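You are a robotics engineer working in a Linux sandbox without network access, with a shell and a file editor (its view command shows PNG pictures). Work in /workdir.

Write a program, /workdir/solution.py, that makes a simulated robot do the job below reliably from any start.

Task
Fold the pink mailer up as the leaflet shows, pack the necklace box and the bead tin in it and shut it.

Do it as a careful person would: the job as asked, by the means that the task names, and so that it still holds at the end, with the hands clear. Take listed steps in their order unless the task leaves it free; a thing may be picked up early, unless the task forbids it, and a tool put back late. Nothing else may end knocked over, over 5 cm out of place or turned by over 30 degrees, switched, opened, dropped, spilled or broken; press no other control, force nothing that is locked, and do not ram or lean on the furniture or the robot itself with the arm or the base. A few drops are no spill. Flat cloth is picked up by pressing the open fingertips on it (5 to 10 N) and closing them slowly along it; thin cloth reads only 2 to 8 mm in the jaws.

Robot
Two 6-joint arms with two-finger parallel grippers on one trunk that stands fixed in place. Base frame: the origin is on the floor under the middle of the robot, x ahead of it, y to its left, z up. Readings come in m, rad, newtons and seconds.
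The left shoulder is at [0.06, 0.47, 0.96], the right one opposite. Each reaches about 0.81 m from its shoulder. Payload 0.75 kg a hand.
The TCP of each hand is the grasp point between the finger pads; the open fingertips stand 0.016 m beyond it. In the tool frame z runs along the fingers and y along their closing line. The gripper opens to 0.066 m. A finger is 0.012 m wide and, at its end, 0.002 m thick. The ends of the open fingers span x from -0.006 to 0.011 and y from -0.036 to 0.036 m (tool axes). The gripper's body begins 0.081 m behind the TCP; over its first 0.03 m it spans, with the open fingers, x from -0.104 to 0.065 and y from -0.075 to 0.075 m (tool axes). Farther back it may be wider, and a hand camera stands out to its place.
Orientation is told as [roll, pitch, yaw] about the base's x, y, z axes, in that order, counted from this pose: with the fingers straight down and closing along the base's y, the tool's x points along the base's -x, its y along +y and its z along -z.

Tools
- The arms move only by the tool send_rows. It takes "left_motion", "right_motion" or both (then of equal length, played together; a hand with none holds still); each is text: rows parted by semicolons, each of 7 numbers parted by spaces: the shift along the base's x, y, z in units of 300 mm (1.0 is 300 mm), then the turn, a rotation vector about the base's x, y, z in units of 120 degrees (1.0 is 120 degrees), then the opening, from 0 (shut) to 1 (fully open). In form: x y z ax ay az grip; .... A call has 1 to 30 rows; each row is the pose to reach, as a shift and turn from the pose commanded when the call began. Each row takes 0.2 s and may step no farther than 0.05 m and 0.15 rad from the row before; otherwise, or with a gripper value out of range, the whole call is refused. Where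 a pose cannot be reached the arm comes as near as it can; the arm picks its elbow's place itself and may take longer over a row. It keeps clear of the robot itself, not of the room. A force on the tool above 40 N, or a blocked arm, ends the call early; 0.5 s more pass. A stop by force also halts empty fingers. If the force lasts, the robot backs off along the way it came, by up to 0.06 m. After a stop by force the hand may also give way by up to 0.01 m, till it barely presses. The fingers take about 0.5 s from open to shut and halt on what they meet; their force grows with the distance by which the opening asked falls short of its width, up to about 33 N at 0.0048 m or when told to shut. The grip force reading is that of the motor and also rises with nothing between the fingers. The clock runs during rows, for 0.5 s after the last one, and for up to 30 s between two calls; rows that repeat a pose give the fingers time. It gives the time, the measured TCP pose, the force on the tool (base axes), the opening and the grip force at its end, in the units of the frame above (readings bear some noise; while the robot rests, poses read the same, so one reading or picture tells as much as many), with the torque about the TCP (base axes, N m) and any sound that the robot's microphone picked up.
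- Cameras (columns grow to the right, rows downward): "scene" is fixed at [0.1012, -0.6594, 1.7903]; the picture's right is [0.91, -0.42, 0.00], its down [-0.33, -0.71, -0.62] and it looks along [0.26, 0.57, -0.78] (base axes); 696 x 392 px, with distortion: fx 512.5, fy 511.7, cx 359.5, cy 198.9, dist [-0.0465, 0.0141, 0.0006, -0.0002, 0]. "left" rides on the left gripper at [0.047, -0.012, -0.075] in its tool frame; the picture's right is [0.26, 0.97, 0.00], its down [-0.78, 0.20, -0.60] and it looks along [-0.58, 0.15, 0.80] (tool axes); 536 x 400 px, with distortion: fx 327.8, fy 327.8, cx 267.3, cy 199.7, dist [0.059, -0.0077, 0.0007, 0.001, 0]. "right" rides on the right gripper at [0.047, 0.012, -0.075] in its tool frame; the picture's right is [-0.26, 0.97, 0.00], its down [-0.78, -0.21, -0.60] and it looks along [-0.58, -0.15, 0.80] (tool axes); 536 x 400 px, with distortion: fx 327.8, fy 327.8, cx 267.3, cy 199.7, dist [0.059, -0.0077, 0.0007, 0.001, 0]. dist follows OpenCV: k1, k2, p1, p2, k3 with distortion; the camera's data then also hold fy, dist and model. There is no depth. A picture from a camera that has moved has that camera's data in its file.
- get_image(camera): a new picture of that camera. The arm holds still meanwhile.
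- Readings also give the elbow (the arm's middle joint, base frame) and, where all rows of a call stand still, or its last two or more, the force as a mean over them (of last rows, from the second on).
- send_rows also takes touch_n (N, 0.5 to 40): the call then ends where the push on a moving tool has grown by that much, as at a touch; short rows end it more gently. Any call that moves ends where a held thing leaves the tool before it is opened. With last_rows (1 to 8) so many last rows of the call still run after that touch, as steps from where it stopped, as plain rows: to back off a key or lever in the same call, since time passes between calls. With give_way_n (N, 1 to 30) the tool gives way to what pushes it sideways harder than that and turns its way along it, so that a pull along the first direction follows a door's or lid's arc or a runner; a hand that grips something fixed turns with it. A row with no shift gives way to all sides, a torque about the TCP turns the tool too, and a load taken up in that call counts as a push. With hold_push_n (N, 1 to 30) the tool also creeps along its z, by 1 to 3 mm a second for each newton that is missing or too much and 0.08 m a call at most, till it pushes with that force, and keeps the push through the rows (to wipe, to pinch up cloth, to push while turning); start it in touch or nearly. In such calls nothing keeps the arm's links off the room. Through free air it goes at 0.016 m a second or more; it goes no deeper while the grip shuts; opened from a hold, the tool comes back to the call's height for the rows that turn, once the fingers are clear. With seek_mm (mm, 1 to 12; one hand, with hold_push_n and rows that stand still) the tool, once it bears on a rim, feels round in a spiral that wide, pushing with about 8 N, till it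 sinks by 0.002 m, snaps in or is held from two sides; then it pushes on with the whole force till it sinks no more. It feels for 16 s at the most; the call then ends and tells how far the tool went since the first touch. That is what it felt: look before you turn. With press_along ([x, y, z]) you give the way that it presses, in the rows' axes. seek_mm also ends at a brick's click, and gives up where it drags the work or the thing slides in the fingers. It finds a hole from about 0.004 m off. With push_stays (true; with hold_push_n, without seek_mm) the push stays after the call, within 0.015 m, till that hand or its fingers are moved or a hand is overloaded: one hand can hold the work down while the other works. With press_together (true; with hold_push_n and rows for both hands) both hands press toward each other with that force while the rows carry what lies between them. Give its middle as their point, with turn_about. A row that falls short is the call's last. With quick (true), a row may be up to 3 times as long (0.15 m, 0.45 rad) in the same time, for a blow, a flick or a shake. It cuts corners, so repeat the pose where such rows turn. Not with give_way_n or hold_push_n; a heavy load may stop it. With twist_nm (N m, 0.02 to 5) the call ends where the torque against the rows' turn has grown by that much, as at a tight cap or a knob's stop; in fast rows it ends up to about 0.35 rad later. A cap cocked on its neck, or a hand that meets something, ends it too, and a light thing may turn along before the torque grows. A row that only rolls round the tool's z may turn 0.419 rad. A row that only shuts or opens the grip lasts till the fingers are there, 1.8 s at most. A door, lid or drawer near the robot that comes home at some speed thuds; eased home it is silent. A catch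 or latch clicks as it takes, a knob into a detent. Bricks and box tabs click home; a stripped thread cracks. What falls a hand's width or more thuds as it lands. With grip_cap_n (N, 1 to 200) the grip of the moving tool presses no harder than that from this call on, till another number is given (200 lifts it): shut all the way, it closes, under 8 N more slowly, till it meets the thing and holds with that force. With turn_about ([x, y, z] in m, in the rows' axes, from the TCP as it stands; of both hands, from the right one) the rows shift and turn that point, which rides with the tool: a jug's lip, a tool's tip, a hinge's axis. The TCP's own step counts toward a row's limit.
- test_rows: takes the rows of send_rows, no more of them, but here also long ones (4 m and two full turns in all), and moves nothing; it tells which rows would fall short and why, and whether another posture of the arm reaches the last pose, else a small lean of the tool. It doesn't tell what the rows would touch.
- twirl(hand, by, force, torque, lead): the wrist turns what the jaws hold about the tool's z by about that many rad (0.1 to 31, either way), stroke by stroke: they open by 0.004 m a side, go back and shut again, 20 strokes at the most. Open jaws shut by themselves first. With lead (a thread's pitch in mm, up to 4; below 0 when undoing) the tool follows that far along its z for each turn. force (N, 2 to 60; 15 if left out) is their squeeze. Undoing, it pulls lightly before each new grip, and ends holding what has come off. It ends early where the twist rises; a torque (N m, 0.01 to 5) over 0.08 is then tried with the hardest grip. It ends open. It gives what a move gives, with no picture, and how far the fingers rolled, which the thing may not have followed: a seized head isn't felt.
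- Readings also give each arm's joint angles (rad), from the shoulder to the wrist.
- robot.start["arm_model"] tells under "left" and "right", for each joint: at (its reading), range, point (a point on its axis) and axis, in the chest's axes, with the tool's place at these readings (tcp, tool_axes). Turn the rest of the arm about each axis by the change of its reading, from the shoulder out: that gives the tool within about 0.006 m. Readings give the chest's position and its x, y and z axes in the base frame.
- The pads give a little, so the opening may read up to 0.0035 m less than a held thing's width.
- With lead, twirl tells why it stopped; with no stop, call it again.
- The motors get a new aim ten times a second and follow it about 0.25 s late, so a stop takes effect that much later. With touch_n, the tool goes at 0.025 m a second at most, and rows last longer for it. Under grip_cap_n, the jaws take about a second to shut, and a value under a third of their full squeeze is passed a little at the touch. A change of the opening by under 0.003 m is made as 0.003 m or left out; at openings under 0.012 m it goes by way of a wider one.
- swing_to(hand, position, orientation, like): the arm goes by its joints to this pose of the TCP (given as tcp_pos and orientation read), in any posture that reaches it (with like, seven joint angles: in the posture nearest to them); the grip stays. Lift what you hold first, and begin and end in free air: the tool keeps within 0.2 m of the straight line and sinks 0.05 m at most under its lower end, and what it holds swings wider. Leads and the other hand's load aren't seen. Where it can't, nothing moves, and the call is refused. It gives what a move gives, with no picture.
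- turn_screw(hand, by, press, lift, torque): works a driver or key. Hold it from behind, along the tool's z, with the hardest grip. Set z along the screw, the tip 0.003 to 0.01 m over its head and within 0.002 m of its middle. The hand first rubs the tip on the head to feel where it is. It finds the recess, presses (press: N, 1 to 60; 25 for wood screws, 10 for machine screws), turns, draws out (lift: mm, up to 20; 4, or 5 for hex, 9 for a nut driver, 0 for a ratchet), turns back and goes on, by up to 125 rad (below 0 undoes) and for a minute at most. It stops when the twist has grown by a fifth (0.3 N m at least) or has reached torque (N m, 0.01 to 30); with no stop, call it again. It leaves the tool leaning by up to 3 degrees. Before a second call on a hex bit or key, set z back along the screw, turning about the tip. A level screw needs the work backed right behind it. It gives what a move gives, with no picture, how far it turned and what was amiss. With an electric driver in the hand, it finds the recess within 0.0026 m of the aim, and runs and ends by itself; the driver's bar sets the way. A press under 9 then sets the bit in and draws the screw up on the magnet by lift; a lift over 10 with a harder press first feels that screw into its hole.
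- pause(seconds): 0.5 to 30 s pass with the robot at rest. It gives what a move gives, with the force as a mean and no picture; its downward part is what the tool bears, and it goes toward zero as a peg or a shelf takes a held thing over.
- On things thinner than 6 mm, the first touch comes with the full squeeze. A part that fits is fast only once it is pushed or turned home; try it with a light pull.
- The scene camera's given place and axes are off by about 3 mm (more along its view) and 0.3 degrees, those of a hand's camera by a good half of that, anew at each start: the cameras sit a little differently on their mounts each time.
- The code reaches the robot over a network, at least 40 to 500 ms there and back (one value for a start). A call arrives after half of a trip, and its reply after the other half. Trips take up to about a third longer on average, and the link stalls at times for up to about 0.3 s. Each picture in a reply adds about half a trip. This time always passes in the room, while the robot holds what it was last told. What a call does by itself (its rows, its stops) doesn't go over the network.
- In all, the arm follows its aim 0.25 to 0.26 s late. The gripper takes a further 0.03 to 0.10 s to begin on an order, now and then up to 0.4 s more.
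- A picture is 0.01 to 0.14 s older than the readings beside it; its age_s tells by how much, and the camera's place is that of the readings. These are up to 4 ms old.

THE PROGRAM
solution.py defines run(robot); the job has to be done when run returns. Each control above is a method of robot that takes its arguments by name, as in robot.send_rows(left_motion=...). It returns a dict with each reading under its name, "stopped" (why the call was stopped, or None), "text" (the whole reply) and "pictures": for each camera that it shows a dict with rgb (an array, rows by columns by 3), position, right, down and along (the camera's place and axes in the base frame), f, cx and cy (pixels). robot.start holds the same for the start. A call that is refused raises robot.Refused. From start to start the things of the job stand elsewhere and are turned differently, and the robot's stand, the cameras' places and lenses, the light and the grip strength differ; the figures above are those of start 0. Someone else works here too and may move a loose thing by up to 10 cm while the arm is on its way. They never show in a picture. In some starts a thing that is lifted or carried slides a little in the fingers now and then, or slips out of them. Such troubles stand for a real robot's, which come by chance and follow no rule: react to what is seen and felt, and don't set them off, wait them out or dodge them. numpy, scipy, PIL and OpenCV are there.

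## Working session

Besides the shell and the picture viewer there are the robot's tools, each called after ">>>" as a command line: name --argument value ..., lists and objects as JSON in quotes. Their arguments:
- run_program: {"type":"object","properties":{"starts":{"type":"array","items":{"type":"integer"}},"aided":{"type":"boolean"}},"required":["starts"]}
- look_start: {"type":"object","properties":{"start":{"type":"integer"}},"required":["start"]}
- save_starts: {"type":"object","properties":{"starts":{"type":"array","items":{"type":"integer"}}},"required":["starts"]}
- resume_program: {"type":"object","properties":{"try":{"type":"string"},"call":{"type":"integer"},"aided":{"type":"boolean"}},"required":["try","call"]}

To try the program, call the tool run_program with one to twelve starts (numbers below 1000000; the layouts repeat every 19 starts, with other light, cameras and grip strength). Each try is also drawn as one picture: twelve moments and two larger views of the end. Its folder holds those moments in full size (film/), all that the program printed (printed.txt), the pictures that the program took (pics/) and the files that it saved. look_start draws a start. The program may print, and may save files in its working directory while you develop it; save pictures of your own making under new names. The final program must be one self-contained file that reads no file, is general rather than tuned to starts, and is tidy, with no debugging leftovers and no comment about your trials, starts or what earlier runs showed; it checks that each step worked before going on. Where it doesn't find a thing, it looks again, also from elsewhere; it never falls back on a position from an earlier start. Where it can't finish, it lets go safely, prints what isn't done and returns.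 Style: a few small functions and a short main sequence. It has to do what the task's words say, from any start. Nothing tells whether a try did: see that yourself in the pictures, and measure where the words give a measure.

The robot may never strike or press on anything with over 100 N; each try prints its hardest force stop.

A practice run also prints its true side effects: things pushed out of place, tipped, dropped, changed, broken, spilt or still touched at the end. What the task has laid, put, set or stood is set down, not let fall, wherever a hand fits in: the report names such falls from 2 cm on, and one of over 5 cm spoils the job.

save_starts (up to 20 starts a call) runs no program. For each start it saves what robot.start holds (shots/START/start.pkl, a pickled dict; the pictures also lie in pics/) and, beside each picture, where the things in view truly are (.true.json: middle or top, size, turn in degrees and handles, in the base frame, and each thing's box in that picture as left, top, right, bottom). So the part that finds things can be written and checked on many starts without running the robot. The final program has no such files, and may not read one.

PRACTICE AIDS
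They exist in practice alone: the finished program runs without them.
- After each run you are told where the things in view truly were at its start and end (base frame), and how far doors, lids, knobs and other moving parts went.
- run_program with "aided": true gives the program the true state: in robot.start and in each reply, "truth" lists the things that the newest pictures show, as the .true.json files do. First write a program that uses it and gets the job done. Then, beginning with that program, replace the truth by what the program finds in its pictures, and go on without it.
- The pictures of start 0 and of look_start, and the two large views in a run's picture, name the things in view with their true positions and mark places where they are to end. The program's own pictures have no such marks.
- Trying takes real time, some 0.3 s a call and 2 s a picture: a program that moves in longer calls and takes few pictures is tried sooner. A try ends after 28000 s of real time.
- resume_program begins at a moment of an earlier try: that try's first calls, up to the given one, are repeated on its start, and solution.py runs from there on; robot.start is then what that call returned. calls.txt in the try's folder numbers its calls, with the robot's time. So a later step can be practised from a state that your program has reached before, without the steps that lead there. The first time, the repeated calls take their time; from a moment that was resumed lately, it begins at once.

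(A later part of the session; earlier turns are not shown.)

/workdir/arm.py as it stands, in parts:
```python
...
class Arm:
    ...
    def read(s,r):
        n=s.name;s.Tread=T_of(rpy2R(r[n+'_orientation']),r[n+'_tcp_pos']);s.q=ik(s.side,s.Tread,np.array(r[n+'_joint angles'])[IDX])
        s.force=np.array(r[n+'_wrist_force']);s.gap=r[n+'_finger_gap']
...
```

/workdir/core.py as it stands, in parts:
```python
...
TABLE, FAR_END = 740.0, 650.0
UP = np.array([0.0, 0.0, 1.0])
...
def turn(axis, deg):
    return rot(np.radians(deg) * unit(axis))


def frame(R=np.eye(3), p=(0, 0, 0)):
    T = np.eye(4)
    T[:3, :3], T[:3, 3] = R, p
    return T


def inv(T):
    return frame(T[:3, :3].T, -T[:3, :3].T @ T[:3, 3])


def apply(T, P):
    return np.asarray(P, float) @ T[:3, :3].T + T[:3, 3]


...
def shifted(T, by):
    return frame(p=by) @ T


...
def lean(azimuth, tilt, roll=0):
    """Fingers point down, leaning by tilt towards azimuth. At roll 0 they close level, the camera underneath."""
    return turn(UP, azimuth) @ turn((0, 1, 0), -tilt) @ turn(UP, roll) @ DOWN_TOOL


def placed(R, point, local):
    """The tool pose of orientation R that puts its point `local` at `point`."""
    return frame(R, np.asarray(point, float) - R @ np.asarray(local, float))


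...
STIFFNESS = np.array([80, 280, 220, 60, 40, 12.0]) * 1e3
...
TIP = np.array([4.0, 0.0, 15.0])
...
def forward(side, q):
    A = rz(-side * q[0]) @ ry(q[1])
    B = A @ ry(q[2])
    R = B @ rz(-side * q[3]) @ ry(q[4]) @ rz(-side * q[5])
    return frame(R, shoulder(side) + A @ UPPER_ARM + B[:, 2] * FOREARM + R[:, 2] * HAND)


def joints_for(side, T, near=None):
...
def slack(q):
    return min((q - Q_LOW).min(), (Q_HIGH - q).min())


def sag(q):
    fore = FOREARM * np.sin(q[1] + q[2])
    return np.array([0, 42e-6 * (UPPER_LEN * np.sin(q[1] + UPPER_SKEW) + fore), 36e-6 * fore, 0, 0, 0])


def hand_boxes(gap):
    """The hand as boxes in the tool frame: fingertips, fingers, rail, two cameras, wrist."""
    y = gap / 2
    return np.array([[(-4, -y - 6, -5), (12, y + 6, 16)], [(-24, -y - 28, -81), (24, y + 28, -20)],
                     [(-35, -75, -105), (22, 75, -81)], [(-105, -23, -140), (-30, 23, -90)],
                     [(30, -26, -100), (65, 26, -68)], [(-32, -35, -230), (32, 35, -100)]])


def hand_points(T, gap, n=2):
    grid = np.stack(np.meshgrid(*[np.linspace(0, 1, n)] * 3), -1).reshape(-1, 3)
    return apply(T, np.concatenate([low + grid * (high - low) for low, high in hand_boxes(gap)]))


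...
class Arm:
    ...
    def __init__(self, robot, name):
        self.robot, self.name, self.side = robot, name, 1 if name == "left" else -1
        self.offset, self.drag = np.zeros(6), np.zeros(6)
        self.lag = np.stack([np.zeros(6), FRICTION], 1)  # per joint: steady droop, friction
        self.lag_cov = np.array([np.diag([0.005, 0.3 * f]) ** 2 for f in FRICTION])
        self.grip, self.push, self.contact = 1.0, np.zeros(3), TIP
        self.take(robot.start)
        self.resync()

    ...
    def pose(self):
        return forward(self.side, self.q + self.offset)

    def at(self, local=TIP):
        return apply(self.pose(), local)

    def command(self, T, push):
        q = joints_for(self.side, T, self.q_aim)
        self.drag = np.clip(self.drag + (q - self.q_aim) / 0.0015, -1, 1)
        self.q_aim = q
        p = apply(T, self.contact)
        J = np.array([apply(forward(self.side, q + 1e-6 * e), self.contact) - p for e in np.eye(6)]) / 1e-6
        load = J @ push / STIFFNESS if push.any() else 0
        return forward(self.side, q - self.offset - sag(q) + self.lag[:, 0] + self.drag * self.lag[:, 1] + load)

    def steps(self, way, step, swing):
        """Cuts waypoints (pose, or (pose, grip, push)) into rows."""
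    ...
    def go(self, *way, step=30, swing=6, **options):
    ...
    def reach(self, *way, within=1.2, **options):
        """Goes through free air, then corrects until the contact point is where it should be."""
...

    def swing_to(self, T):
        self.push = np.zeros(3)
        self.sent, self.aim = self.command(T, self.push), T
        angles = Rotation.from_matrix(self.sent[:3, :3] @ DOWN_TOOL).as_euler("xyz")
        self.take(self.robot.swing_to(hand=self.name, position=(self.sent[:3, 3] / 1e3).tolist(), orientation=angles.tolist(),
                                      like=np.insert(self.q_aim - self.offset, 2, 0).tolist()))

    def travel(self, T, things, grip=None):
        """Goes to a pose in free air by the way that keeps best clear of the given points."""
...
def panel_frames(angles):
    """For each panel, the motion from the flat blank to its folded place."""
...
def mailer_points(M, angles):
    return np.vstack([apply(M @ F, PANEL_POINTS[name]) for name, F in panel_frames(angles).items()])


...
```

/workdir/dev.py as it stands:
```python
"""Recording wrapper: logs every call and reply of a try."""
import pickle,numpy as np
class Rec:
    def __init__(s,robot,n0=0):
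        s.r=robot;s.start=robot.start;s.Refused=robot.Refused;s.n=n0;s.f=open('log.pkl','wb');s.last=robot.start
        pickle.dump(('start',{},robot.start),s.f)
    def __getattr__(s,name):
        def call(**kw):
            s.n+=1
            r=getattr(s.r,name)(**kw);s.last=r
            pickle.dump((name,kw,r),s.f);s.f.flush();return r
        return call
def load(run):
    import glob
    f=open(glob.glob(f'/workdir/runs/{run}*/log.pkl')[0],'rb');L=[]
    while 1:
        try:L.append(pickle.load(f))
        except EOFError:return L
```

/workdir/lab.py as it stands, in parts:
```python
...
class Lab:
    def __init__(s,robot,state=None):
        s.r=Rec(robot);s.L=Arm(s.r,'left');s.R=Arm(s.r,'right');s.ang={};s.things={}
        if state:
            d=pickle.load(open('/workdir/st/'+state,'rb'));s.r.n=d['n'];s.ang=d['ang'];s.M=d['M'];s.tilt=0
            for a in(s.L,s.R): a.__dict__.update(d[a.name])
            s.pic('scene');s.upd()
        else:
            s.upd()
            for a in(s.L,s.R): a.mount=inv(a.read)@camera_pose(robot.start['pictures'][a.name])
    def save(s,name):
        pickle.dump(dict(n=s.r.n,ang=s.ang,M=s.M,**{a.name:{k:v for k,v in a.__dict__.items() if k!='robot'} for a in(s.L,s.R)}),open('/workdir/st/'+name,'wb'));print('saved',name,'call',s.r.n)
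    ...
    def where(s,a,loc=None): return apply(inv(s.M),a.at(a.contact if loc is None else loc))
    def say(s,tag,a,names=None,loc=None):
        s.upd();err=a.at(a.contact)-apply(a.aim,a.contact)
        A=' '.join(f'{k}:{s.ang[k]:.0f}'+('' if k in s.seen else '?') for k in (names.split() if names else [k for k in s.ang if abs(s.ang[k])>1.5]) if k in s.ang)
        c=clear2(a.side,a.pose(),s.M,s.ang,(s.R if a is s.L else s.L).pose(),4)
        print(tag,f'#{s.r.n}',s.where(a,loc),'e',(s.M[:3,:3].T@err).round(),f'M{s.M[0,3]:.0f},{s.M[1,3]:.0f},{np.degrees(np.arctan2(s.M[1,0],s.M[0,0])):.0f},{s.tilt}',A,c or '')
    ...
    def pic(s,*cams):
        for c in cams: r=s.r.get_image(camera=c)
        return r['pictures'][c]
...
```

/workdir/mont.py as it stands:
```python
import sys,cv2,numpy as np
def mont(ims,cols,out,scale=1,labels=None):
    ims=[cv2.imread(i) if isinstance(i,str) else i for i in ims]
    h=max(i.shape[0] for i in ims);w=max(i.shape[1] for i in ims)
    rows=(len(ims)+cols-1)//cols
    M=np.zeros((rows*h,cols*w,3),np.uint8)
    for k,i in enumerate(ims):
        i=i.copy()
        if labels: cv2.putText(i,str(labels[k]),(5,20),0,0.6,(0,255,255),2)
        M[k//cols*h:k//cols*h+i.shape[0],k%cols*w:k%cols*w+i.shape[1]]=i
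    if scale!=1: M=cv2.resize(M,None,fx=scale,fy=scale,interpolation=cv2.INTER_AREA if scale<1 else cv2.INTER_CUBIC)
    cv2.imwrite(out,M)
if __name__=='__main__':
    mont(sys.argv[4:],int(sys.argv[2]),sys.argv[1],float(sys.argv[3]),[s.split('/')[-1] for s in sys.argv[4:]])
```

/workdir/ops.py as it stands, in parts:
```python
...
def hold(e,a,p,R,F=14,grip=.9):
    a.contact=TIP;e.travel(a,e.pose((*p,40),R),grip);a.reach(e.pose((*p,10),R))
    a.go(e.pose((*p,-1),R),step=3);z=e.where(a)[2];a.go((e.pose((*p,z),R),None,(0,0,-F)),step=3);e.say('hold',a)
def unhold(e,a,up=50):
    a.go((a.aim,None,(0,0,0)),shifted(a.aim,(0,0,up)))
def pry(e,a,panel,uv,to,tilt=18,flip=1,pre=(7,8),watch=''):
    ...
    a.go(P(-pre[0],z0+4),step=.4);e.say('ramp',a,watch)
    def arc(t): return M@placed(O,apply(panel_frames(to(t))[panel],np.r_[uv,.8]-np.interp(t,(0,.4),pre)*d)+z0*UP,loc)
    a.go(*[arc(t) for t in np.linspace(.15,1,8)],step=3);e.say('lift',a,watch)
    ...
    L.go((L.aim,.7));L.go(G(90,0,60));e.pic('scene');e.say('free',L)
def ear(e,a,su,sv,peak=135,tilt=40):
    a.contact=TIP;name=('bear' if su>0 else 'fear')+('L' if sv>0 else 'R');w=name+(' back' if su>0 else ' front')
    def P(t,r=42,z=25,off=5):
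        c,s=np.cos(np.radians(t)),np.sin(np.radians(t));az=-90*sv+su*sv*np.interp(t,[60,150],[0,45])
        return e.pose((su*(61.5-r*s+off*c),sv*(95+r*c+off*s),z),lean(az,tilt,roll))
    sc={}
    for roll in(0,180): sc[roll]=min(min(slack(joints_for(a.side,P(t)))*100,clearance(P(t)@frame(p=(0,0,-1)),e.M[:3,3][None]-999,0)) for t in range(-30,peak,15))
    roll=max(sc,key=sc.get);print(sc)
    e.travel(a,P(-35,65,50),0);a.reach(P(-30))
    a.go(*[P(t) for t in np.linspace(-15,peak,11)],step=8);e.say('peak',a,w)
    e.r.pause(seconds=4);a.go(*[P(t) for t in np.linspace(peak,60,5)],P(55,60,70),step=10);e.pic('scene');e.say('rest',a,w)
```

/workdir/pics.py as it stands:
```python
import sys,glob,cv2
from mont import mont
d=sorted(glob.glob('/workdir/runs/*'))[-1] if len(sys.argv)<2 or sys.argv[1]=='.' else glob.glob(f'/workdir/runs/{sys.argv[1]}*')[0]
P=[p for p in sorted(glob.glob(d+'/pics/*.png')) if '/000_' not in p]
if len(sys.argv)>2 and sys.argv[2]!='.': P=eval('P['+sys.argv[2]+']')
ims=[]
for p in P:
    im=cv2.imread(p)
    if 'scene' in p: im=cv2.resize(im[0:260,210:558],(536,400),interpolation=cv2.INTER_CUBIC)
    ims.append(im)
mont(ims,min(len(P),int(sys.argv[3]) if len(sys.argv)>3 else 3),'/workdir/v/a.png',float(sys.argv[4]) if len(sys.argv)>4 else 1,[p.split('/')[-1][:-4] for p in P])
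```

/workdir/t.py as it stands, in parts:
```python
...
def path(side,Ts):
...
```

```bash
cd /workdir
python - <<'E'
s=open('core.py').read()
a=s.index("        self.drag = np.clip(self.drag + (q - self.q_aim)");b=s.index("        return forward(self.side, q - self.offset - sag(q)")
s=s[:a]+'''        p = apply(T, self.contact)
        J = np.array([apply(forward(self.side, q + 1e-6 * e), self.contact) - p for e in np.eye(6)]) / 1e-6
        load = J @ push / STIFFNESS
        self.drag = np.clip(self.drag + (q + load - self.q_aim - self.load) / 0.0015, -1, 1)
        self.q_aim, self.load = q, load
'''+s[b:]
s=s.replace("self.offset, self.drag = np.zeros(6), np.zeros(6)","self.offset, self.drag, self.load = np.zeros((3, 6))")
s=s.replace("    def swing_to(self, T):",'''    def bear(self, force):
        """From a touch: stays where it has got to and presses down with this force."""
        self.aim = shifted(self.aim, UP * (self.at(self.contact) - apply(self.aim, self.contact)))
        self.q_aim = joints_for(self.side, self.aim, self.q_aim)
        self.go((self.aim, None, -force * UP))

    def swing_to(self, T):''')
open('core.py','w').write(s)
s=open('ops.py').read()
s=s.replace("z=e.where(a)[2];a.go((e.pose((*p,z),R),None,(0,0,-F)),step=3);","a.bear(F);")
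s=s.replace("def arc(t): return M@placed(O,","def arc(t): return M@placed(panel_frames(to(t))[panel][:3,:3]@O,")
s=s[:s.index("def ear(")]+'''def ear_pose(su,sv,t,r=42,z=30,off=5,tilt=35,az=(0,75),roll=0):
    c,s=np.cos(np.radians(t)),np.sin(np.radians(t))
    return placed(lean(-90*sv+su*sv*np.interp(t,[0,90],az),np.interp(t,[0,90],tilt*np.ones(2)),roll),(su*(61.5-r*s+off*c),sv*(95+r*c+off*s),z),TIP)
def ear(e,a,su,sv,peak=135):
    a.contact=TIP;name=('bear' if su>0 else 'fear')+('L' if sv>0 else 'R');w=name+(' back' if su>0 else ' front');M=e.M
    P=lambda t,r=42,z=30:M@ear_pose(su,sv,t,r,z,**EARWAY[su,sv])
    e.travel(a,P(-35,65,55),0);a.reach(P(-30))
    a.go(*[P(t) for t in np.linspace(-15,peak,11)],step=8);e.say('peak',a,w)
    e.r.pause(seconds=4);a.go(*[P(t) for t in np.linspace(peak,60,5)],P(55,60,70),step=10);e.pic('scene');e.say('rest',a,w)
'''
open('ops.py','w').write(s)
E
cat > t2.py <<'E'
from ops import *
import itertools
def body(T,pts):
    b=hand_boxes(0)[2:,:,None];P=apply(inv(T),pts);return min(np.maximum(b[:,0]-P,P-b[:,1]).max(2).min(),hand_points(T,0)[16:,2].min())
pts=np.vstack([mailer_points(np.eye(4),dict(back=b,front=b,fearL=f,fearR=f)) for b,f in((78,0),(97,80))])
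ts=range(-30,136,15)
for su,sv in((1,1),(-1,1),(1,-1),(-1,-1)):
    res=[]
    for tilt,az,roll in itertools.product((20,30,40,50,(45,30),(50,40),(40,20)),itertools.product((-30,-15,0,15),(-15,0,20,40,60,80)),(0,180,90,-90)):
        Ts=[ear_pose(su,sv,t,tilt=tilt,az=az,roll=roll) for t in ts];c=min(body(T,pts) for T in Ts)
        if c<10: continue
        o=[]
        for x,y,a in((400,130,-10),(380,200,-10),(350,230,-20),(400,280,-10))[:4 if sv>0 else 3]:
            M=frame(turn(UP,a),(x,y,TABLE));Q=np.array([joints_for(sv,M@T) for T in Ts]);k=min(np.maximum(hand_points(M@T,0)[:,0]-178,hand_points(M@T,0)[:,2]-839).min() for T in Ts)
            o.append(round(float(min(min(slack(q) for q in Q),1-np.abs(np.diff(Q,axis=0)).max(),k/50)),2))
        res.append((min(c/100,min(o)),round(c),o,tilt,az,roll))
    print(su,sv)
    for r in sorted(res,key=lambda r:-r[0])[:5]: print('  ',r[1:])
E
python t2.py
```

```text
1 1
   (10, [-4.44, -4.63, -0.13, -0.12], (50, 40), (0, 80), 180)
-1 1
   (16, [0.57, 0.37, 0.62, 0.62], 50, (-15, -15), -90)
   (16, [0.62, 0.65, 0.61, 0.59], 50, (0, -15), -90)
   (16, [0.57, 0.6, 0.56, 0.54], 50, (15, -15), -90)
   (14, [0.47, 0.15, 0.25, 0.48], 40, (-30, -15), -90)
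   (14, [0.5, 0.46, 0.57, 0.61], 40, (-15, -15), -90)
1 -1
   (10, [-3.79, -2.61, -3.4], (50, 40), (0, 80), 180)
-1 -1
   (11, [0.06, 0.18, -0.05], 30, (15, -15), 90)
   (11, [0.08, -0.17, -0.47], 30, (-30, -15), 90)
   (11, [0.15, 0.12, -0.47], 30, (-15, -15), 90)
   (11, [0.21, 0.18, -0.47], 30, (0, -15), 90)
   (14, [-1.05, -0.45, -0.87], 40, (-30, -15), 90)
```

```bash
cd /workdir; cat > t2.py <<'E'
from ops import *
from scipy.optimize import differential_evolution as de
import sys
def body(T,pts):
    b=hand_boxes(0)[2:,:,None];P=apply(inv(T),pts);return np.r_[np.maximum(b[:,0]-P,P-b[:,1]).max(2).min(1),hand_points(T,0)[16:,2].min()]
ts=np.array([-30,0,30,60,90,130])
def way(su,sv,x):
    out=[]
    for t in ts:
        k=np.clip(t/100,0,1);c,s=np.cos(np.radians(t)),np.sin(np.radians(t))
        out.append(placed(lean(-90*sv+su*sv*(x[0]+k*(x[1]-x[0])),x[2]+k*(x[3]-x[2]),x[4]),(su*(61.5-42*s+5*c),sv*(95+42*c+5*s),34),TIP))
    return out
for su,sv in((1,1),(1,-1),(-1,1),(-1,-1)):
    pts=np.vstack([mailer_points(np.eye(4),dict(back=b,front=b,fearL=f,fearR=f)) for b,f in((78,77*(su>0)),(94,77*(su>0)))]);pts=pts[(pts[:,2]>25)&(pts[:,1]*sv>-20)]
    def ev(x):
        Ts=way(su,sv,x);c=np.min([body(T,pts) for T in Ts],0);o=[]
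        for X,y,a in((400,130,-10),(380,200,-10),(400,280,-10))[:3 if sv>0 else 2]:
            M=frame(turn(UP,a),(X,y,TABLE));Q=np.array([joints_for(sv,M@T) for T in Ts])
            o.append(round(float(min(min(slack(q) for q in Q),1.5-np.abs(np.diff(Q,axis=0)).max())),2))
        return c,o
    def f(x): c,o=ev(x);return -min(c.min(),min(o)*100)
    r=de(f,[(-45,45),(-30,110),(10,55),(10,55),(-180,180)],maxiter=25,popsize=10,polish=False,seed=1)
    print(su,sv,r.x.round(),*ev(r.x))
E
time python t2.py
```

```text
1 1 [-11.  42.  55.  52. -86.] [16.3 20.9 19.2 30.9 27.1] [0.23, 0.29, 0.22]
1 -1 [ 40.  45.  52.  48. 141.] [14.7 21.  14.5 22.2 20.6] [0.16, 0.17]
-1 1 [ -28.  -29.   43.   36. -123.] [33.1 42.1 33.1 52.1 46.5] [0.33, 0.37, 0.5]
-1 -1 [-23. -18.  10.  34.  74.] [23.7 46.1 23.7 34.9 71.2] [0.25, 0.23]
real	0m21.522s
user	0m21.179s
sys	0m0.079s
```

```bash
cd /workdir; sed -i 's/for su,sv in((1,1),(1,-1),(-1,1),(-1,-1)):/for su,sv,seed in((1,1,1),(1,1,2),(1,-1,1),(1,-1,2),(1,-1,3)):/; s/\[(-45,45),(-30,110)/[(-45,-5),(-30,90)/; s/seed=1)/seed=seed)/; s/(10,55),(10,55)/(10,62),(10,62)/; s/maxiter=25/maxiter=35/' t2.py; python t2.py
```

```text
1 1 [ -14.   40.   55.   56. -117.] [16.4 20.5 16.4 30.5 16.6] [0.2, 0.27, 0.2]
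1 1 [  -8.   40.   56.   56. -117.] [16.4 20.3 16.4 30.3 17.5] [0.24, 0.3, 0.23]
1 -1 [-11.  16.  59.  61. -69.] [16.1 12.8 25.6 22.8 13. ] [0.25, 0.13]
1 -1 [-14.  11.  50.  56. -72.] [ 8.1  6.2 28.9 15.6 24.7] [0.23, 0.08]
1 -1 [-19.  11.  49.  54. 180.] [ 7.8 39.1  6.7 13.   7.6] [0.21, 0.07]
```

```bash
cd /workdir; python - <<'E'
s=open('ops.py').read()
s=s.replace("z=30,off=5","z=34,off=5").replace("r=42,z=30:M@","r=42,z=34:M@").replace("[0,90]","[0,100]")
s=s.replace("e.travel(a,P(-35,65,55),0)","e.travel(a,P(-30,70,60),0)").replace("P(55,60,70)","P(55,65,60)").replace("peak=135","peak=130")
s+='''EARWAY={(1,1):dict(tilt=56,az=(-10,36),roll=-100),(1,-1):dict(tilt=58,az=(-10,16),roll=-70),(-1,1):dict(tilt=40,az=(-28,-28),roll=-120),(-1,-1):dict(tilt=(15,34),az=(-23,-18),roll=74)}
'''
open('ops.py','w').write(s)
E
sed -i "s/for a in(s.L,s.R): a.__dict__.update(d\[a.name\])/for a in(s.L,s.R): a.__dict__.update(d[a.name])/" lab.py
cat > solution.py <<'E'
import sys;sys.path.insert(0,'/workdir')
from ops import *
def run(robot):
    e=Lab(robot,'d1');L,R=e.L,e.R
    ear(e,L,1,1);ear(e,L,-1,1)
    hold(e,L,(0,195),lean(-90,30));unhold(e,R)
    ear(e,R,1,-1);ear(e,R,-1,-1);e.save('d2');e.say('all',R)
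E
```

```text
(no output)
```

>>> resume_program --try "027_start10" --call 129 --aided true

```text
start 10: the program ran to its end; ended at 413 s after 58 calls; force stops 0; side effects: order box left inner is still touched; picture: runs/028_start10/film.png
truly, at the start (base frame, m): pink mailer middle [0.315, 0.112, 0.741], turned -89.0 degrees; necklace box middle [0.33, -0.316, 0.758], turned 129.0 degrees; pink mailer inside top [0.319, 0.112, 0.743], turned -89.0 degrees; bead tin middle [0.415, -0.257, 0.757], turned -55.0 degrees; pink mailer front wall middle [0.222, 0.11, 0.741], turned to 0.0 degrees (shut 90.0, open 0.0); pink mailer right outer wall middle [0.317, -0.018, 0.741], turned to 0.0 degrees (shut 90.0, open 0.0); pink mailer right front ear middle [0.226, -0.012, 0.741], turned to -0.0 degrees (shut 90.0, open 0.0); pink mailer right wall top middle [0.318, -0.052, 0.741], turned to 0.0 degrees (shut 90.0, open 0.0); pink mailer right inner wall middle [0.319, -0.087, 0.741], turned to 0.0 degrees (shut 90.0, open 0.0); pink mailer back wall middle [0.408, 0.114, 0.741], turned to -0.0 degrees (shut 90.0, open 0.0); pink mailer right back ear middle [0.409, -0.008, 0.741], turned to 0.0 degrees (shut 90.0, open 0.0); blue bead board middle [0.362, -0.294, 0.744], turned 125.0 degrees; pink mailer left front ear middle [0.22, 0.233, 0.741], turned to -0.0 degrees (shut 90.0, open 0.0); pink mailer left outer wall middle [0.312, 0.242, 0.741], turned to 0.0 degrees (shut 90.0, open 0.0); pink mailer left back ear middle [0.404, 0.237, 0.741], turned to 0.0 degrees (shut 90.0, open 0.0); pink mailer left wall top middle [0.311, 0.277, 0.741], turned to 0.0 degrees (shut 90.0, open 0.0)
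truly, at the end (base frame, m): pink mailer middle [0.432, 0.133, 0.742], turned -88.0 degrees; necklace box middle [0.33, -0.316, 0.758], turned 129.0 degrees; pink mailer inside top [0.436, 0.133, 0.743], turned -88.0 degrees; bead tin middle [0.415, -0.257, 0.757], turned -55.0 degrees; pink mailer left inner wall middle [0.424, 0.332, 0.741], turned to 0.2 degrees (shut 90.0, open 0.0); pink mailer left wall top middle [0.426, 0.298, 0.741], turned to -0.1 degrees (shut 90.0, open 0.0); pink mailer right front ear middle [0.377, 0.009, 0.772], turned to 6.9 degrees (shut 90.0, open 0.0); pink mailer left outer wall middle [0.427, 0.263, 0.742], turned to -0.0 degrees (shut 90.0, open 0.0); pink mailer right outer wall middle [0.437, 0.003, 0.742], turned to 0.0 degrees (shut 90.0, open 0.0); pink mailer right wall top middle [0.439, -0.031, 0.742], turned to 1.2 degrees (shut 90.0, open 0.0); pink mailer left front ear middle [0.363, 0.253, 0.772], turned to -1.9 degrees (shut 90.0, open 0.0); pink mailer left back ear middle [0.47, 0.239, 0.776], turned to 71.0 degrees (shut 90.0, open 0.0); pink mailer right inner wall middle [0.44, -0.066, 0.743], turned to 1.1 degrees (shut 90.0, open 0.0); pink mailer right back ear middle [0.478, 0.031, 0.776], turned to 70.0 degrees (shut 90.0, open 0.0); pink mailer front wall middle [0.368, 0.131, 0.773], turned to 85.8 degrees (shut 90.0, open 0.0); pink mailer left lid wing middle [0.514, 0.247, 0.863], turned to 0.0 degrees (shut 90.0, open 0.0)
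truly, parts that move: pink mailer front wall turns from 90 (shut) to 0 (open) degrees: 0 at the start, -1 to 144 on the way, 85.8 at the end; pink mailer right outer wall turns from 90 (shut) to 0 (open) degrees: 0 at the start, -7.2 to 2.5 on the way, 0 at the end; pink mailer right front ear turns from 90 (shut) to 0 (open) degrees: -0 at the start, -16.9 to 7.2 on the way, 6.9 at the end; pink mailer right wall top turns from 90 (shut) to 0 (open) degrees: 0 at the start, -0.1 to 1.9 on the way, 1.2 at the end; pink mailer right inner wall turns from 90 (shut) to 0 (open) degrees: 0 at the start, 0 to 3.4 on the way, 1.1 at the end; pink mailer back wall turns from 90 (shut) to 0 (open) degrees: -0 at the start, -0 to 85.6 on the way, 78.6 at the end; pink mailer right back ear turns from 90 (shut) to 0 (open) degrees: 0 at the start, -9.9 to 121.6 on the way, 70 at the end; pink mailer left front ear turns from 90 (shut) to 0 (open) degrees: -0 at the start, -24.7 to 38.6 on the way, -1.9 at the end
peak #140 [25.1 74.5 32.3] e [-1.  3. -2.] M395,129,-2,0 bearL:122 back:77 {'rail-fearL': -2}
rest #143 [ 10.8 138.8  58.7] e [-0.  2. -1.] M395,129,-2,0 bearL:71 back:77 
travel left -6 0.28 [0.3 0.1 2.7 2.  0.5 1.5]
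!! 148 ["left hand out of reach, approached as far as the arm can: row 1 (row 1: the arm would meet the robot's body; short by 0.018 m and 0.0 rad)"]
!! 149 ["left hand out of reach, approached as far as the arm can: row 1 (row 1: the arm would meet the robot's body; short by 0.01 m and 0.017 rad)"]
peak #149 [-98.2 151.9  59.5] e [0. 0. 0.] M395,129,-2,0 fearL:-2 front:86 {'d405-platform': -5}
rest #152 [-26.4 136.5  60.2] e [3. 1. 0.] M406,128,-5,0 fearL:-2 front:86 
hold #163 [  1.  195.8   2.1] e [ 1. -0. -1.] M406,127,-5,0 front:86? fearR:-5 back:77? bearR:-10 fearL:-2 bearL:71 
peak #173 [ 23.8 -75.5  29.7] e [-2. -3. -4.] M406,128,-5,0 bearR:120 back:79 
rest #176 [   8.1 -137.5   54.1] e [-3. -0. -6.] M406,128,-5,0 bearR:70 back:79 
peak #184 [-61.  -72.9  33.5] e [-1. -1. -0.] M431,133,2,0 fearR:7 front:99 
rest #187 [ -53.8 -139.5   57.7] e [ 0. -1. -2.] M432,133,2,0 fearR:7 front:86 
saved d2 call 187
all #187 [ -53.8 -139.5   57.7] e [ 0. -1. -2.] M432,133,2,0 front:86 fearR:7 back:79? bearR:70 fearL:-2 bearL:71
```

```bash
cd /workdir; python - <<'E'
s=open('t2.py').read()
s=s.replace("for su,sv,seed in((1,1,1),(1,1,2),(1,-1,1),(1,-1,2),(1,-1,3)):","for su,sv,seed in((1,1,1),(1,-1,1),(-1,1,1),(-1,1,2),(-1,-1,1),(-1,-1,2)):")
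s=s.replace("ts=np.array([-30,0,30,60,90,130])","ts=np.array([-10,30,60,90,130])")
s=s.replace("dict(back=b,front=b,fearL=f,fearR=f)) for b,f in((78,77*(su>0)),(94,77*(su>0)))]","dict(back=b,front=b,fearL=f,fearR=f,bearL=70*(su<0),bearR=70*(su<0))) for b,f in((76,70*(su>0)),(90,20*(su>0)))]")
s=s.replace("o.append(round(float(min(min(slack(q) for q in Q),","o.append(round(float(min(min(slack(q) for q in Q),min(np.maximum(hand_points(M@T,0)[:,0]-178,hand_points(M@T,0)[:,2]-839).min() for T in Ts)/100,")
s=s.replace("(10,62),(10,62)","(28,62),(25,62)").replace("(-45,-5),(-30,90)","(-45,5),(-30,90)")
open('t2.py','w').write(s)
E
python t2.py
```

```text
1 1 [  -8.   51.   57.   40. -107.] [15.8 23.1 15.7 33.1 16. ] [0.16, 0.28, 0.24]
1 -1 [-16.   3.  53.  62. -75.] [ 7.7  7.8  7.7 15.5 11.6] [0.28, 0.2]
-1 1 [ -13.  -25.   46.   35. -118.] [34.9 43.9 34.7 53.9 40.3] [0.35, 0.39, 0.54]
-1 1 [ -11.  -25.   46.   35. -116.] [34.9 43.9 34.7 53.9 39.8] [0.35, 0.42, 0.54]
-1 -1 [  3. -14.  29.  33.  68.] [27.  47.6 24.3 36.4 72.1] [0.23, 0.23]
-1 -1 [  3. -11.  32.  34.  66.] [26.8 47.6 23.  34.4 71.6] [0.23, 0.23]
```

```bash
cd /workdir; python - <<'E'
s=open('ops.py').read()
s=s[:s.index("EARWAY={")]+'''EARWAY={(1,1):dict(tilt=56,az=(-10,36),roll=-100),(1,-1):dict(tilt=58,az=(-10,16),roll=-70),(-1,1):dict(tilt=(46,35),az=(-12,-25),roll=-117),(-1,-1):dict(tilt=32,az=(0,-12),roll=67)}
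def nudge(e,a,su,sv):
    name=('bear' if su>0 else 'fear')+('L' if sv>0 else 'R');w=name+(' back' if su>0 else ' front');M=e.M
    O=max((lean(-90*sv,40,r) for r in(6,-6)),key=lambda O:O[0,1]*O[2,1]*su);k=-np.sign(O[0,1])*su
    P=lambda z,g:(M@placed(O,(su*17,sv*132,z),(4,33*k*g,15)),g)
    a.contact=np.array((4,33*k,15.));e.travel(a,P(75,1)[0],1);a.reach(P(14,1))
    a.go(P(1,1),step=3);a.bear(5);e.say('down',a,w)
    a.go(*[(a.aim@frame(p=(0,33*k*(1-g),0)),g) for g in np.linspace(1,.2,9)[1:]]);e.say('shut',a,w,loc=(4,33*k*.2,15))
    a.go((shifted(a.aim,UP*8),.5,(0,0,0)),shifted(a.aim,M[:3,1]*sv*40+UP*60));e.pic('scene');e.say('free',a,w)
'''
s=s.replace("e.travel(a,P(-30,70,60),0);a.reach(P(-30))","e.travel(a,P(-15,70,60),0);a.reach(P(-15))").replace("np.linspace(-15,peak,11)","np.linspace(0,peak,11)")
open('ops.py','w').write(s)
E
cat > solution.py <<'E'
import sys;sys.path.insert(0,'/workdir')
from ops import *
def run(robot):
    e=Lab(robot,'d1');L,R=e.L,e.R
    nudge(e,L,1,1);nudge(e,L,-1,1);ear(e,L,1,1);ear(e,L,-1,1)
    hold(e,L,(0,195),lean(-90,30));unhold(e,R)
    nudge(e,R,1,-1);nudge(e,R,-1,-1);ear(e,R,1,-1);ear(e,R,-1,-1);e.save('d2');e.say('all',R)
E
```

```text
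(no output)
```

>>> resume_program --try "027_start10" --call 129 --aided true

```text
start 10: the program ran to its end; ended at 495 s after 100 calls; force stops 0; side effects: order box left inner is still touched; picture: runs/029_start10/film.png
truly, at the start (base frame, m): pink mailer middle [0.315, 0.112, 0.741], turned -89.0 degrees; necklace box middle [0.33, -0.316, 0.758], turned 129.0 degrees; pink mailer inside top [0.319, 0.112, 0.743], turned -89.0 degrees; bead tin middle [0.415, -0.257, 0.757], turned -55.0 degrees; pink mailer front wall middle [0.222, 0.11, 0.741], turned to 0.0 degrees (shut 90.0, open 0.0); pink mailer right outer wall middle [0.317, -0.018, 0.741], turned to 0.0 degrees (shut 90.0, open 0.0); pink mailer right front ear middle [0.226, -0.012, 0.741], turned to -0.0 degrees (shut 90.0, open 0.0); pink mailer right wall top middle [0.318, -0.052, 0.741], turned to 0.0 degrees (shut 90.0, open 0.0); pink mailer right inner wall middle [0.319, -0.087, 0.741], turned to 0.0 degrees (shut 90.0, open 0.0); pink mailer back wall middle [0.408, 0.114, 0.741], turned to -0.0 degrees (shut 90.0, open 0.0); pink mailer right back ear middle [0.409, -0.008, 0.741], turned to 0.0 degrees (shut 90.0, open 0.0); blue bead board middle [0.362, -0.294, 0.744], turned 125.0 degrees; pink mailer left front ear middle [0.22, 0.233, 0.741], turned to -0.0 degrees (shut 90.0, open 0.0); pink mailer left outer wall middle [0.312, 0.242, 0.741], turned to 0.0 degrees (shut 90.0, open 0.0); pink mailer left back ear middle [0.404, 0.237, 0.741], turned to 0.0 degrees (shut 90.0, open 0.0); pink mailer left wall top middle [0.311, 0.277, 0.741], turned to 0.0 degrees (shut 90.0, open 0.0)
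truly, at the end (base frame, m): pink mailer middle [0.4, 0.148, 0.741], turned -90.0 degrees; necklace box middle [0.33, -0.316, 0.758], turned 129.0 degrees; pink mailer inside top [0.404, 0.148, 0.743], turned -90.0 degrees; bead tin middle [0.415, -0.257, 0.757], turned -55.0 degrees; pink mailer left wall top middle [0.399, 0.313, 0.741], turned to -0.0 degrees (shut 90.0, open 0.0); pink mailer left inner wall middle [0.399, 0.347, 0.741], turned to 0.0 degrees (shut 90.0, open 0.0); pink mailer left outer wall middle [0.4, 0.278, 0.742], turned to 0.0 degrees (shut 90.0, open 0.0); pink mailer right front ear middle [0.346, 0.026, 0.772], turned to 17.5 degrees (shut 90.0, open 0.0); pink mailer left back ear middle [0.44, 0.253, 0.775], turned to 68.3 degrees (shut 90.0, open 0.0); pink mailer left front ear middle [0.363, 0.248, 0.773], turned to 78.1 degrees (shut 90.0, open 0.0); pink mailer right outer wall middle [0.401, 0.018, 0.742], turned to 0.0 degrees (shut 90.0, open 0.0); pink mailer right wall top middle [0.402, -0.017, 0.742], turned to 0.2 degrees (shut 90.0, open 0.0); pink mailer right inner wall middle [0.402, -0.051, 0.742], turned to 0.1 degrees (shut 90.0, open 0.0); pink mailer left lid wing middle [0.477, 0.259, 0.864], turned to 0.4 degrees (shut 90.0, open 0.0); pink mailer right back ear middle [0.457, 0.028, 0.773], turned to 20.8 degrees (shut 90.0, open 0.0); pink mailer front wall middle [0.337, 0.147, 0.773], turned to 86.0 degrees (shut 90.0, open 0.0)
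truly, parts that move: pink mailer front wall turns from 90 (shut) to 0 (open) degrees: 0 at the start, 0 to 87.7 on the way, 86 at the end; pink mailer right outer wall turns from 90 (shut) to 0 (open) degrees: 0 at the start, 0 to 0 on the way, 0 at the end; pink mailer right front ear turns from 90 (shut) to 0 (open) degrees: -0 at the start, -5 to 38.8 on the way, 17.5 at the end; pink mailer right wall top turns from 90 (shut) to 0 (open) degrees: 0 at the start, -0.1 to 0.2 on the way, 0.2 at the end; pink mailer right inner wall turns from 90 (shut) to 0 (open) degrees: 0 at the start, 0 to 0.1 on the way, 0.1 at the end; pink mailer back wall turns from 90 (shut) to 0 (open) degrees: -0 at the start, -0 to 92.3 on the way, 85.8 at the end; pink mailer right back ear turns from 90 (shut) to 0 (open) degrees: 0 at the start, -9.9 to 42.3 on the way, 20.8 at the end; pink mailer left front ear turns from 90 (shut) to 0 (open) degrees: -0 at the start, -1.7 to 136.5 on the way, 78.1 at the end
travel left -7 0.7 [ 0.2  0.5  1.9  0.9  0.9 -2.2]
down #139 [ 19.9 131.7   2.6] e [ 3. -0. -0.] M395,129,-2,0 bearL:-0 back:81 
shut #140 [ 29.2 134.    3.2] e [ 8.  2. -0.] M393,129,-1,0 bearL:37 back:85 
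free #142 [  4.1 177.   60.2] e [ 1.  3. -1.] M389,129,0,0 bearL:18 back:85? 
down #152 [-17.3 129.2   3.8] e [-0. -3.  0.] M389,129,0,0 fearL:-2 front:86 
shut #153 [-28.5 130.8   3.4] e [-8. -2. -0.] M390,128,-1,0 fearL:37 front:88 
free #155 [ -1.8 175.8  61.8] e [ 1.  1. -0.] M395,128,-2,0 fearL:16 front:88? 
peak #163 [27.4 80.9 30.3] e [ 1.  9. -4.] M395,128,-2,0 bearL:118 back:80 
rest #166 [  9.5 137.1  57.7] e [-2. -0. -2.] M395,127,-2,0 bearL:68 back:80? 
peak #173 [-23.4  75.   34.3] e [3. 3. 0.] M395,127,-2,0 fearL:136 front:82 
rest #176 [-10.9 136.5  60.6] e [0. 0. 1.] M395,127,-2,0 fearL:78 front:79 
hold #183 [  1.5 195.5   2.3] e [ 2.  1. -0.] M395,127,-2,0 front:79? fearR:-5 back:80? bearR:-10 fearL:78 bearL:68 
travel right -8 0.44 [ 0.7  0.7  1.4  0.8  0.7 -1.5]
down #190 [  15.  -130.     6.3] e [-1.  2. -0.] M396,127,-2,0 bearR:-10 back:81 
!! 191 ['stopped in row 8 (right hand): the held thing left the tool; the commanded pose is now the measured one']
shut #191 [  26.8 -136.1    6.7] e [0. 0. 0.] M395,127,-2,0 bearR:38 back:88 
free #193 [  10.1 -170.5   70.2] e [4. 7. 5.] M392,127,-3,0 bearR:19 back:88? 
down #203 [ -15.2 -132.     6.6] e [ 2. -0.  1.] M392,127,-3,0 fearR:-5 front:79 
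shut #204 [ -23.7 -132.7    6.1] e [-7.  1. -0.] M392,128,-3,0 fearR:39 front:87 
free #206 [  -2.6 -176.7   62.4] e [ 2. -0. -2.] M400,129,-1,0 fearR:17 front:87? 
peak #213 [ 69.7 -96.7  27.6] e [ 28. -19.  -6.] M389,137,-4,0 bearR:42 back:92 {'rail-wingR': -5}
rest #216 [  74.5 -140.    56.3] e [ 1.  1. -4.] M364,145,-11,0 bearR:21 back:92? 
peak #226 [-74.  -65.9  36.2] e [1. 3. 2.] M400,148,0,0 fearR:18 front:88 
rest #229 [ -73.7 -133.2   59.5] e [-1.  2. -0.] M400,148,0,0 fearR:18 front:86 
saved d2 call 229
all #229 [ -73.7 -133.2   59.5] e [-1.  2. -0.] M400,148,0,0 front:86 fearR:18 back:92? bearR:21 fearL:78 bearL:68
```

```bash
cd /workdir; python pics.py . -3: 3; python - <<'E'
import dev,numpy as np
L=dev.load('029')
for i,(n,k,r) in enumerate(L):
    if i+128 in(181,182,183,213,226): print(i+128,n,r['left_wrist_force'],r['left_tcp_pos'],r['right_wrist_force'])
E
```

```text
181 send_rows [-10.0, 3.6, 14.4] [0.3977, 0.3218, 0.7577] [-0.9, 1.0, 9.3]
182 send_rows [3.1, 0.2, 18.4] [0.3978, 0.3216, 0.7575] [-0.5, 1.1, 8.1]
183 send_rows [2.3, -1.1, 19.6] [0.3978, 0.3217, 0.7575] [-0.3, 0.5, -5.5]
213 pause [0.6, 3.3, 2.8] [0.3997, 0.3262, 0.7584] [-3.7, -10.9, 4.8]
226 pause [0.1, 1.2, 1.2] [0.3991, 0.3228, 0.7586] [-3.5, -8.7, 3.2]
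```

View /workdir/v/a.png

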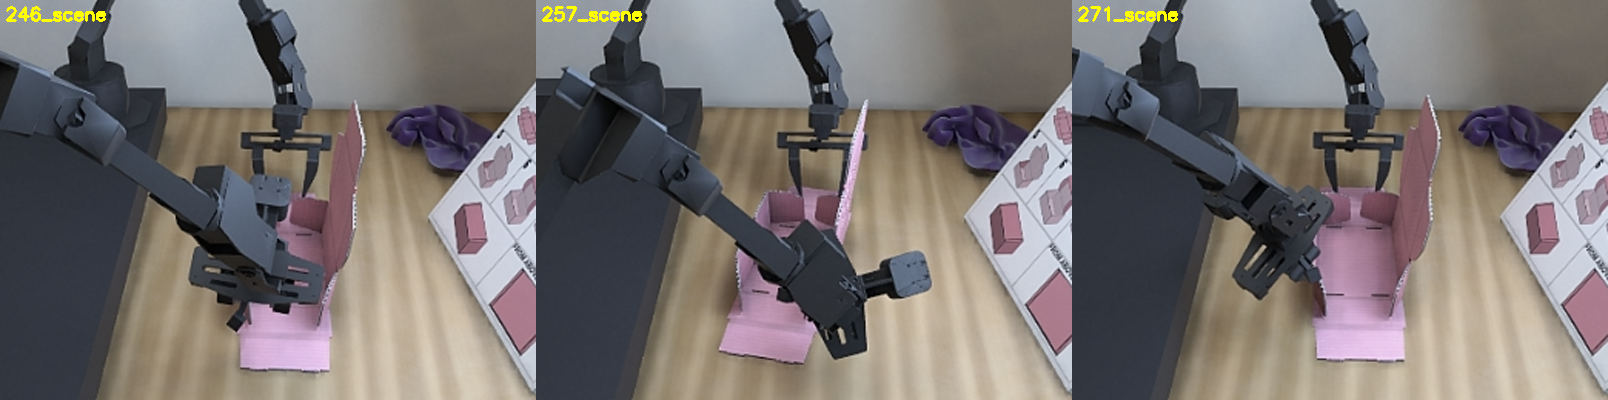

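```bash
cd /workdir; python - <<'E'
import dev,numpy as np
for run,a,b in(('029',183,197),('028',161,188)):
    L=dev.load(run);o=''
    for i,(n,k,r) in enumerate(L):
        if a<=i+129<=b and 'left_wrist_force' in r: o+=f"{i+129}:{r['left_wrist_force'][2]:.0f}/{r['left_tcp_pos'][2]*1e3-750:.1f} "
    print(o)
print([r['text'] for n,k,r in dev.load('029') if r.get('stopped')][0][-900:])
E
```

```text
183:18/7.5 184:20/7.5 185:20/7.5 186:20/7.5 187:20/7.6 188:20/7.6 189:20/7.5 190:20/7.5 191:2/8.0 192:1/8.2 194:1/8.2 195:2/8.2 196:2/8.2 197:1/8.2 
161:-6/15.7 162:9/7.6 163:12/7.2 164:13/7.3 165:12/7.3 166:13/7.3 167:13/7.3 168:14/7.3 169:13/7.3 170:12/7.3 171:13/7.3 172:13/7.3 173:15/7.3 174:13/7.3 175:14/7.3 177:13/7.3 178:14/7.3 179:13/7.3 180:14/7.3 181:14/7.3 182:13/7.3 183:14/7.3 184:14/7.5 185:15/7.5 186:15/7.5 
t_tcp_pos: [0.3978, 0.3219, 0.758]
left_orientation: [0.06, -0.489, -1.752]
left_wrist_force: [0.2, -0.5, 1.9]
left_ft_torque: [0.14, 0.04, -0.02]
left_finger_gap: 0.0586
left_gripper_force: 0.0
left_joint angles: [0.155, 0.504, 0.0, 2.114, 0.866, 0.665, -2.314]
left_elbow: [0.255, 0.439, 1.1942]
right_tcp_pos: [0.4171, -0.0142, 0.7576]
right_orientation: [-0.169, -0.656, 1.759]
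right_wrist_force: [-2.9, -3.3, 0.3]
right_ft_torque: [0.05, -0.05, -0.26]
right_finger_gap: 0.0101
right_gripper_force: 22.8
right_joint angles: [0.764, 0.827, 0.0, 1.499, 1.03, 0.503, -1.789]
right_elbow: [0.249, -0.289, 1.1191]
right joints allow a turn about the tool's z of: [4.887, -1.222]
chest position: [-0.0003, -0.0002, 0.96]
chest axes: [[1.0, 0.0, 0.0002], [0.0, 1.0, 0.0001], [-0.0002, -0.0001, 1.0]]
stopped in row 8 (right hand): the held thing left the tool; the commanded pose is now the measured one
```

```bash
cd /workdir; cat > t2.py <<'E'
from ops import *
from scipy.optimize import differential_evolution as de
import sys
B=hand_boxes(0)[2:,:,None];HP=hand_points(np.eye(4),0)[16:]
def body(T,pts):
    P=apply(inv(T),pts);return np.r_[np.maximum(B[:,0]-P,P-B[:,1]).max(2).min(1),apply(T,HP)[:,2].min()-7]
ts=np.array([0,30,55,85,112]);K=[0,55,112]
def way(su,sv,x):
    out=[]
    for t in ts:
        c,s=np.cos(np.radians(t)),np.sin(np.radians(t));I=lambda a:np.interp(t,K,a)
        out.append(placed(lean(-90*sv+su*sv*I(x[0:3]),I(x[3:6]),I(x[6]+np.array([0,x[7]/2,x[7]]))),(su*(61.5-44*s+5*c),sv*(95+44*c+5*s),I(x[8]+np.array([-6,0,0]))),TIP))
    return out
su=1;sv=int(sys.argv[1])
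for f,seed in((20,1),(20,2),(72,1),(72,2)):
    pts=np.vstack([mailer_points(np.eye(4),dict(back=b,front=82,fearL=f,fearR=f)) for b in(78,94)]);pts=pts[(pts[:,2]>25)&(pts[:,1]*sv>30)]
    def ev(x):
        Ts=way(su,sv,x);c=np.min([body(T,pts) for T in Ts],0);o=[]
        for X,y,a in((400,130,-10),(370,200,-15),(400,280,-10))[:3 if sv>0 else 2]:
            M=frame(turn(UP,a),(X,y,TABLE));Q=np.array([joints_for(sv,M@T) for T in Ts])
            o.append(round(float(min(min(slack(q) for q in Q),1.5-np.abs(np.diff(Q,axis=0)).max())),2))
        return c,o
    def g(x): c,o=ev(x);return -min(c.min(),min(o)*150)
    r=de(g,[(-45,5),(-20,50),(-20,105)]+[(15,75)]*3+[(-180,180),(-60,60),(25,40)],maxiter=70,popsize=8,polish=False,seed=seed)
    print(sv,f,r.x.round(),*ev(r.x))
E
(python t2.py 1 > v/o1 &  python t2.py -1 > v/o2; wait); cat v/o1 v/o2
```

```text
1 20 [   4.   33.   55.   49.   51.   41. -127.   32.   40.] [21.3 30.4 21.2 33.5 25.8] [0.18, 0.34, 0.4]
1 20 [-10.  37.  58.  53.  55.  41. -99.   3.  40.] [21.4 30.4 23.8 34.7 21.3] [0.16, 0.31, 0.29]
1 72 [-9. 30. 35. 53. 55. 56. -5.  8. 40.] [24.3 24.5 24.5 37.7 25.9] [0.2, 0.17, 0.22]
1 72 [-5. 41. 36. 54. 57. 55.  8. -4. 40.] [24.2 24.3 24.1 37.4 24.6] [0.19, 0.18, 0.23]
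-1 20 [-16.  27.  59.  45.  36.  38.   2.  18.  40.] [11.1 11.1 10.9 22.7 41.9] [0.12, 0.09]
-1 20 [-16.   2.   8.  49.  52.  60. -15. -52.  40.] [16.4 14.5 14.3 24.7 14.4] [0.33, 0.14]
-1 72 [-15.  24.  58.  47.  37.  45.  -6.  31.  40.] [13.5 12.2 15.3 24.1 37.5] [0.09, 0.11]
-1 72 [  0.   8.   9.  51.  54.  60. -51. -19.  40.] [15.8 14.7 44.2 24.7 14.8] [0.32, 0.1]
```

```bash
cd /workdir; cat > t3.py <<'E'
from ops import *
np.set_printoptions(precision=2)
ts=np.array([0,30,55,85,112]);K=[0,55,112]
def way(su,sv,x):
    out=[]
    for t in ts:
        c,s=np.cos(np.radians(t)),np.sin(np.radians(t));I=lambda a:np.interp(t,K,a)
        out.append(placed(lean(-90*sv+su*sv*I(x[0:3]),I(x[3:6]),I(x[6]+np.array([0,x[7]/2,x[7]]))),(su*(61.5-44*s+5*c),sv*(95+44*c+5*s),I(x[8]+np.array([-6,0,0]))),TIP))
    return out
for X,y,a in((400,130,-10),(370,200,-15),(400,130,10),(370,200,10),(370,200,25)):
    M=frame(turn(UP,a),(X,y,TABLE));print(X,y,a);print(np.array([joints_for(-1,M@T) for T in way(1,-1,[-5,35,35,55,55,55,0,0,40])])[::2])
E
python t3.py
```

```text
400 130 -10
[[ 0.65  0.81  1.59  1.61  0.65 -2.18]
 [ 1.    0.7   1.81 -2.63  0.37  2.78]
 [ 1.06  0.78  1.65 -2.35  0.31  2.53]]
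370 200 -15
[[ 0.85  0.82  1.57  1.85  0.46 -2.22]
 [ 1.19  0.81  1.58 -1.9   0.42  2.22]
 [ 1.22  0.91  1.36 -1.6   0.42  1.92]]
400 130 10
[[ 0.57  1.13  0.9   1.1   1.07 -1.81]
 [ 0.8   0.78  1.63  2.2   0.34 -2.43]
 [ 0.88  0.82  1.54  2.24  0.26 -2.4 ]]
370 200 10
[[ 0.7   1.22  0.71  1.06  1.01 -1.64]
 [ 0.94  0.86  1.45  2.24  0.2  -2.36]
 [ 1.01  0.93  1.31  2.08  0.11 -2.15]]
370 200 25
[[ 0.69  1.46  0.2   0.97  1.39 -1.55]
 [ 0.84  1.    1.15  1.35  0.46 -1.67]
 [ 0.91  1.03  1.08  1.28  0.41 -1.55]]
```

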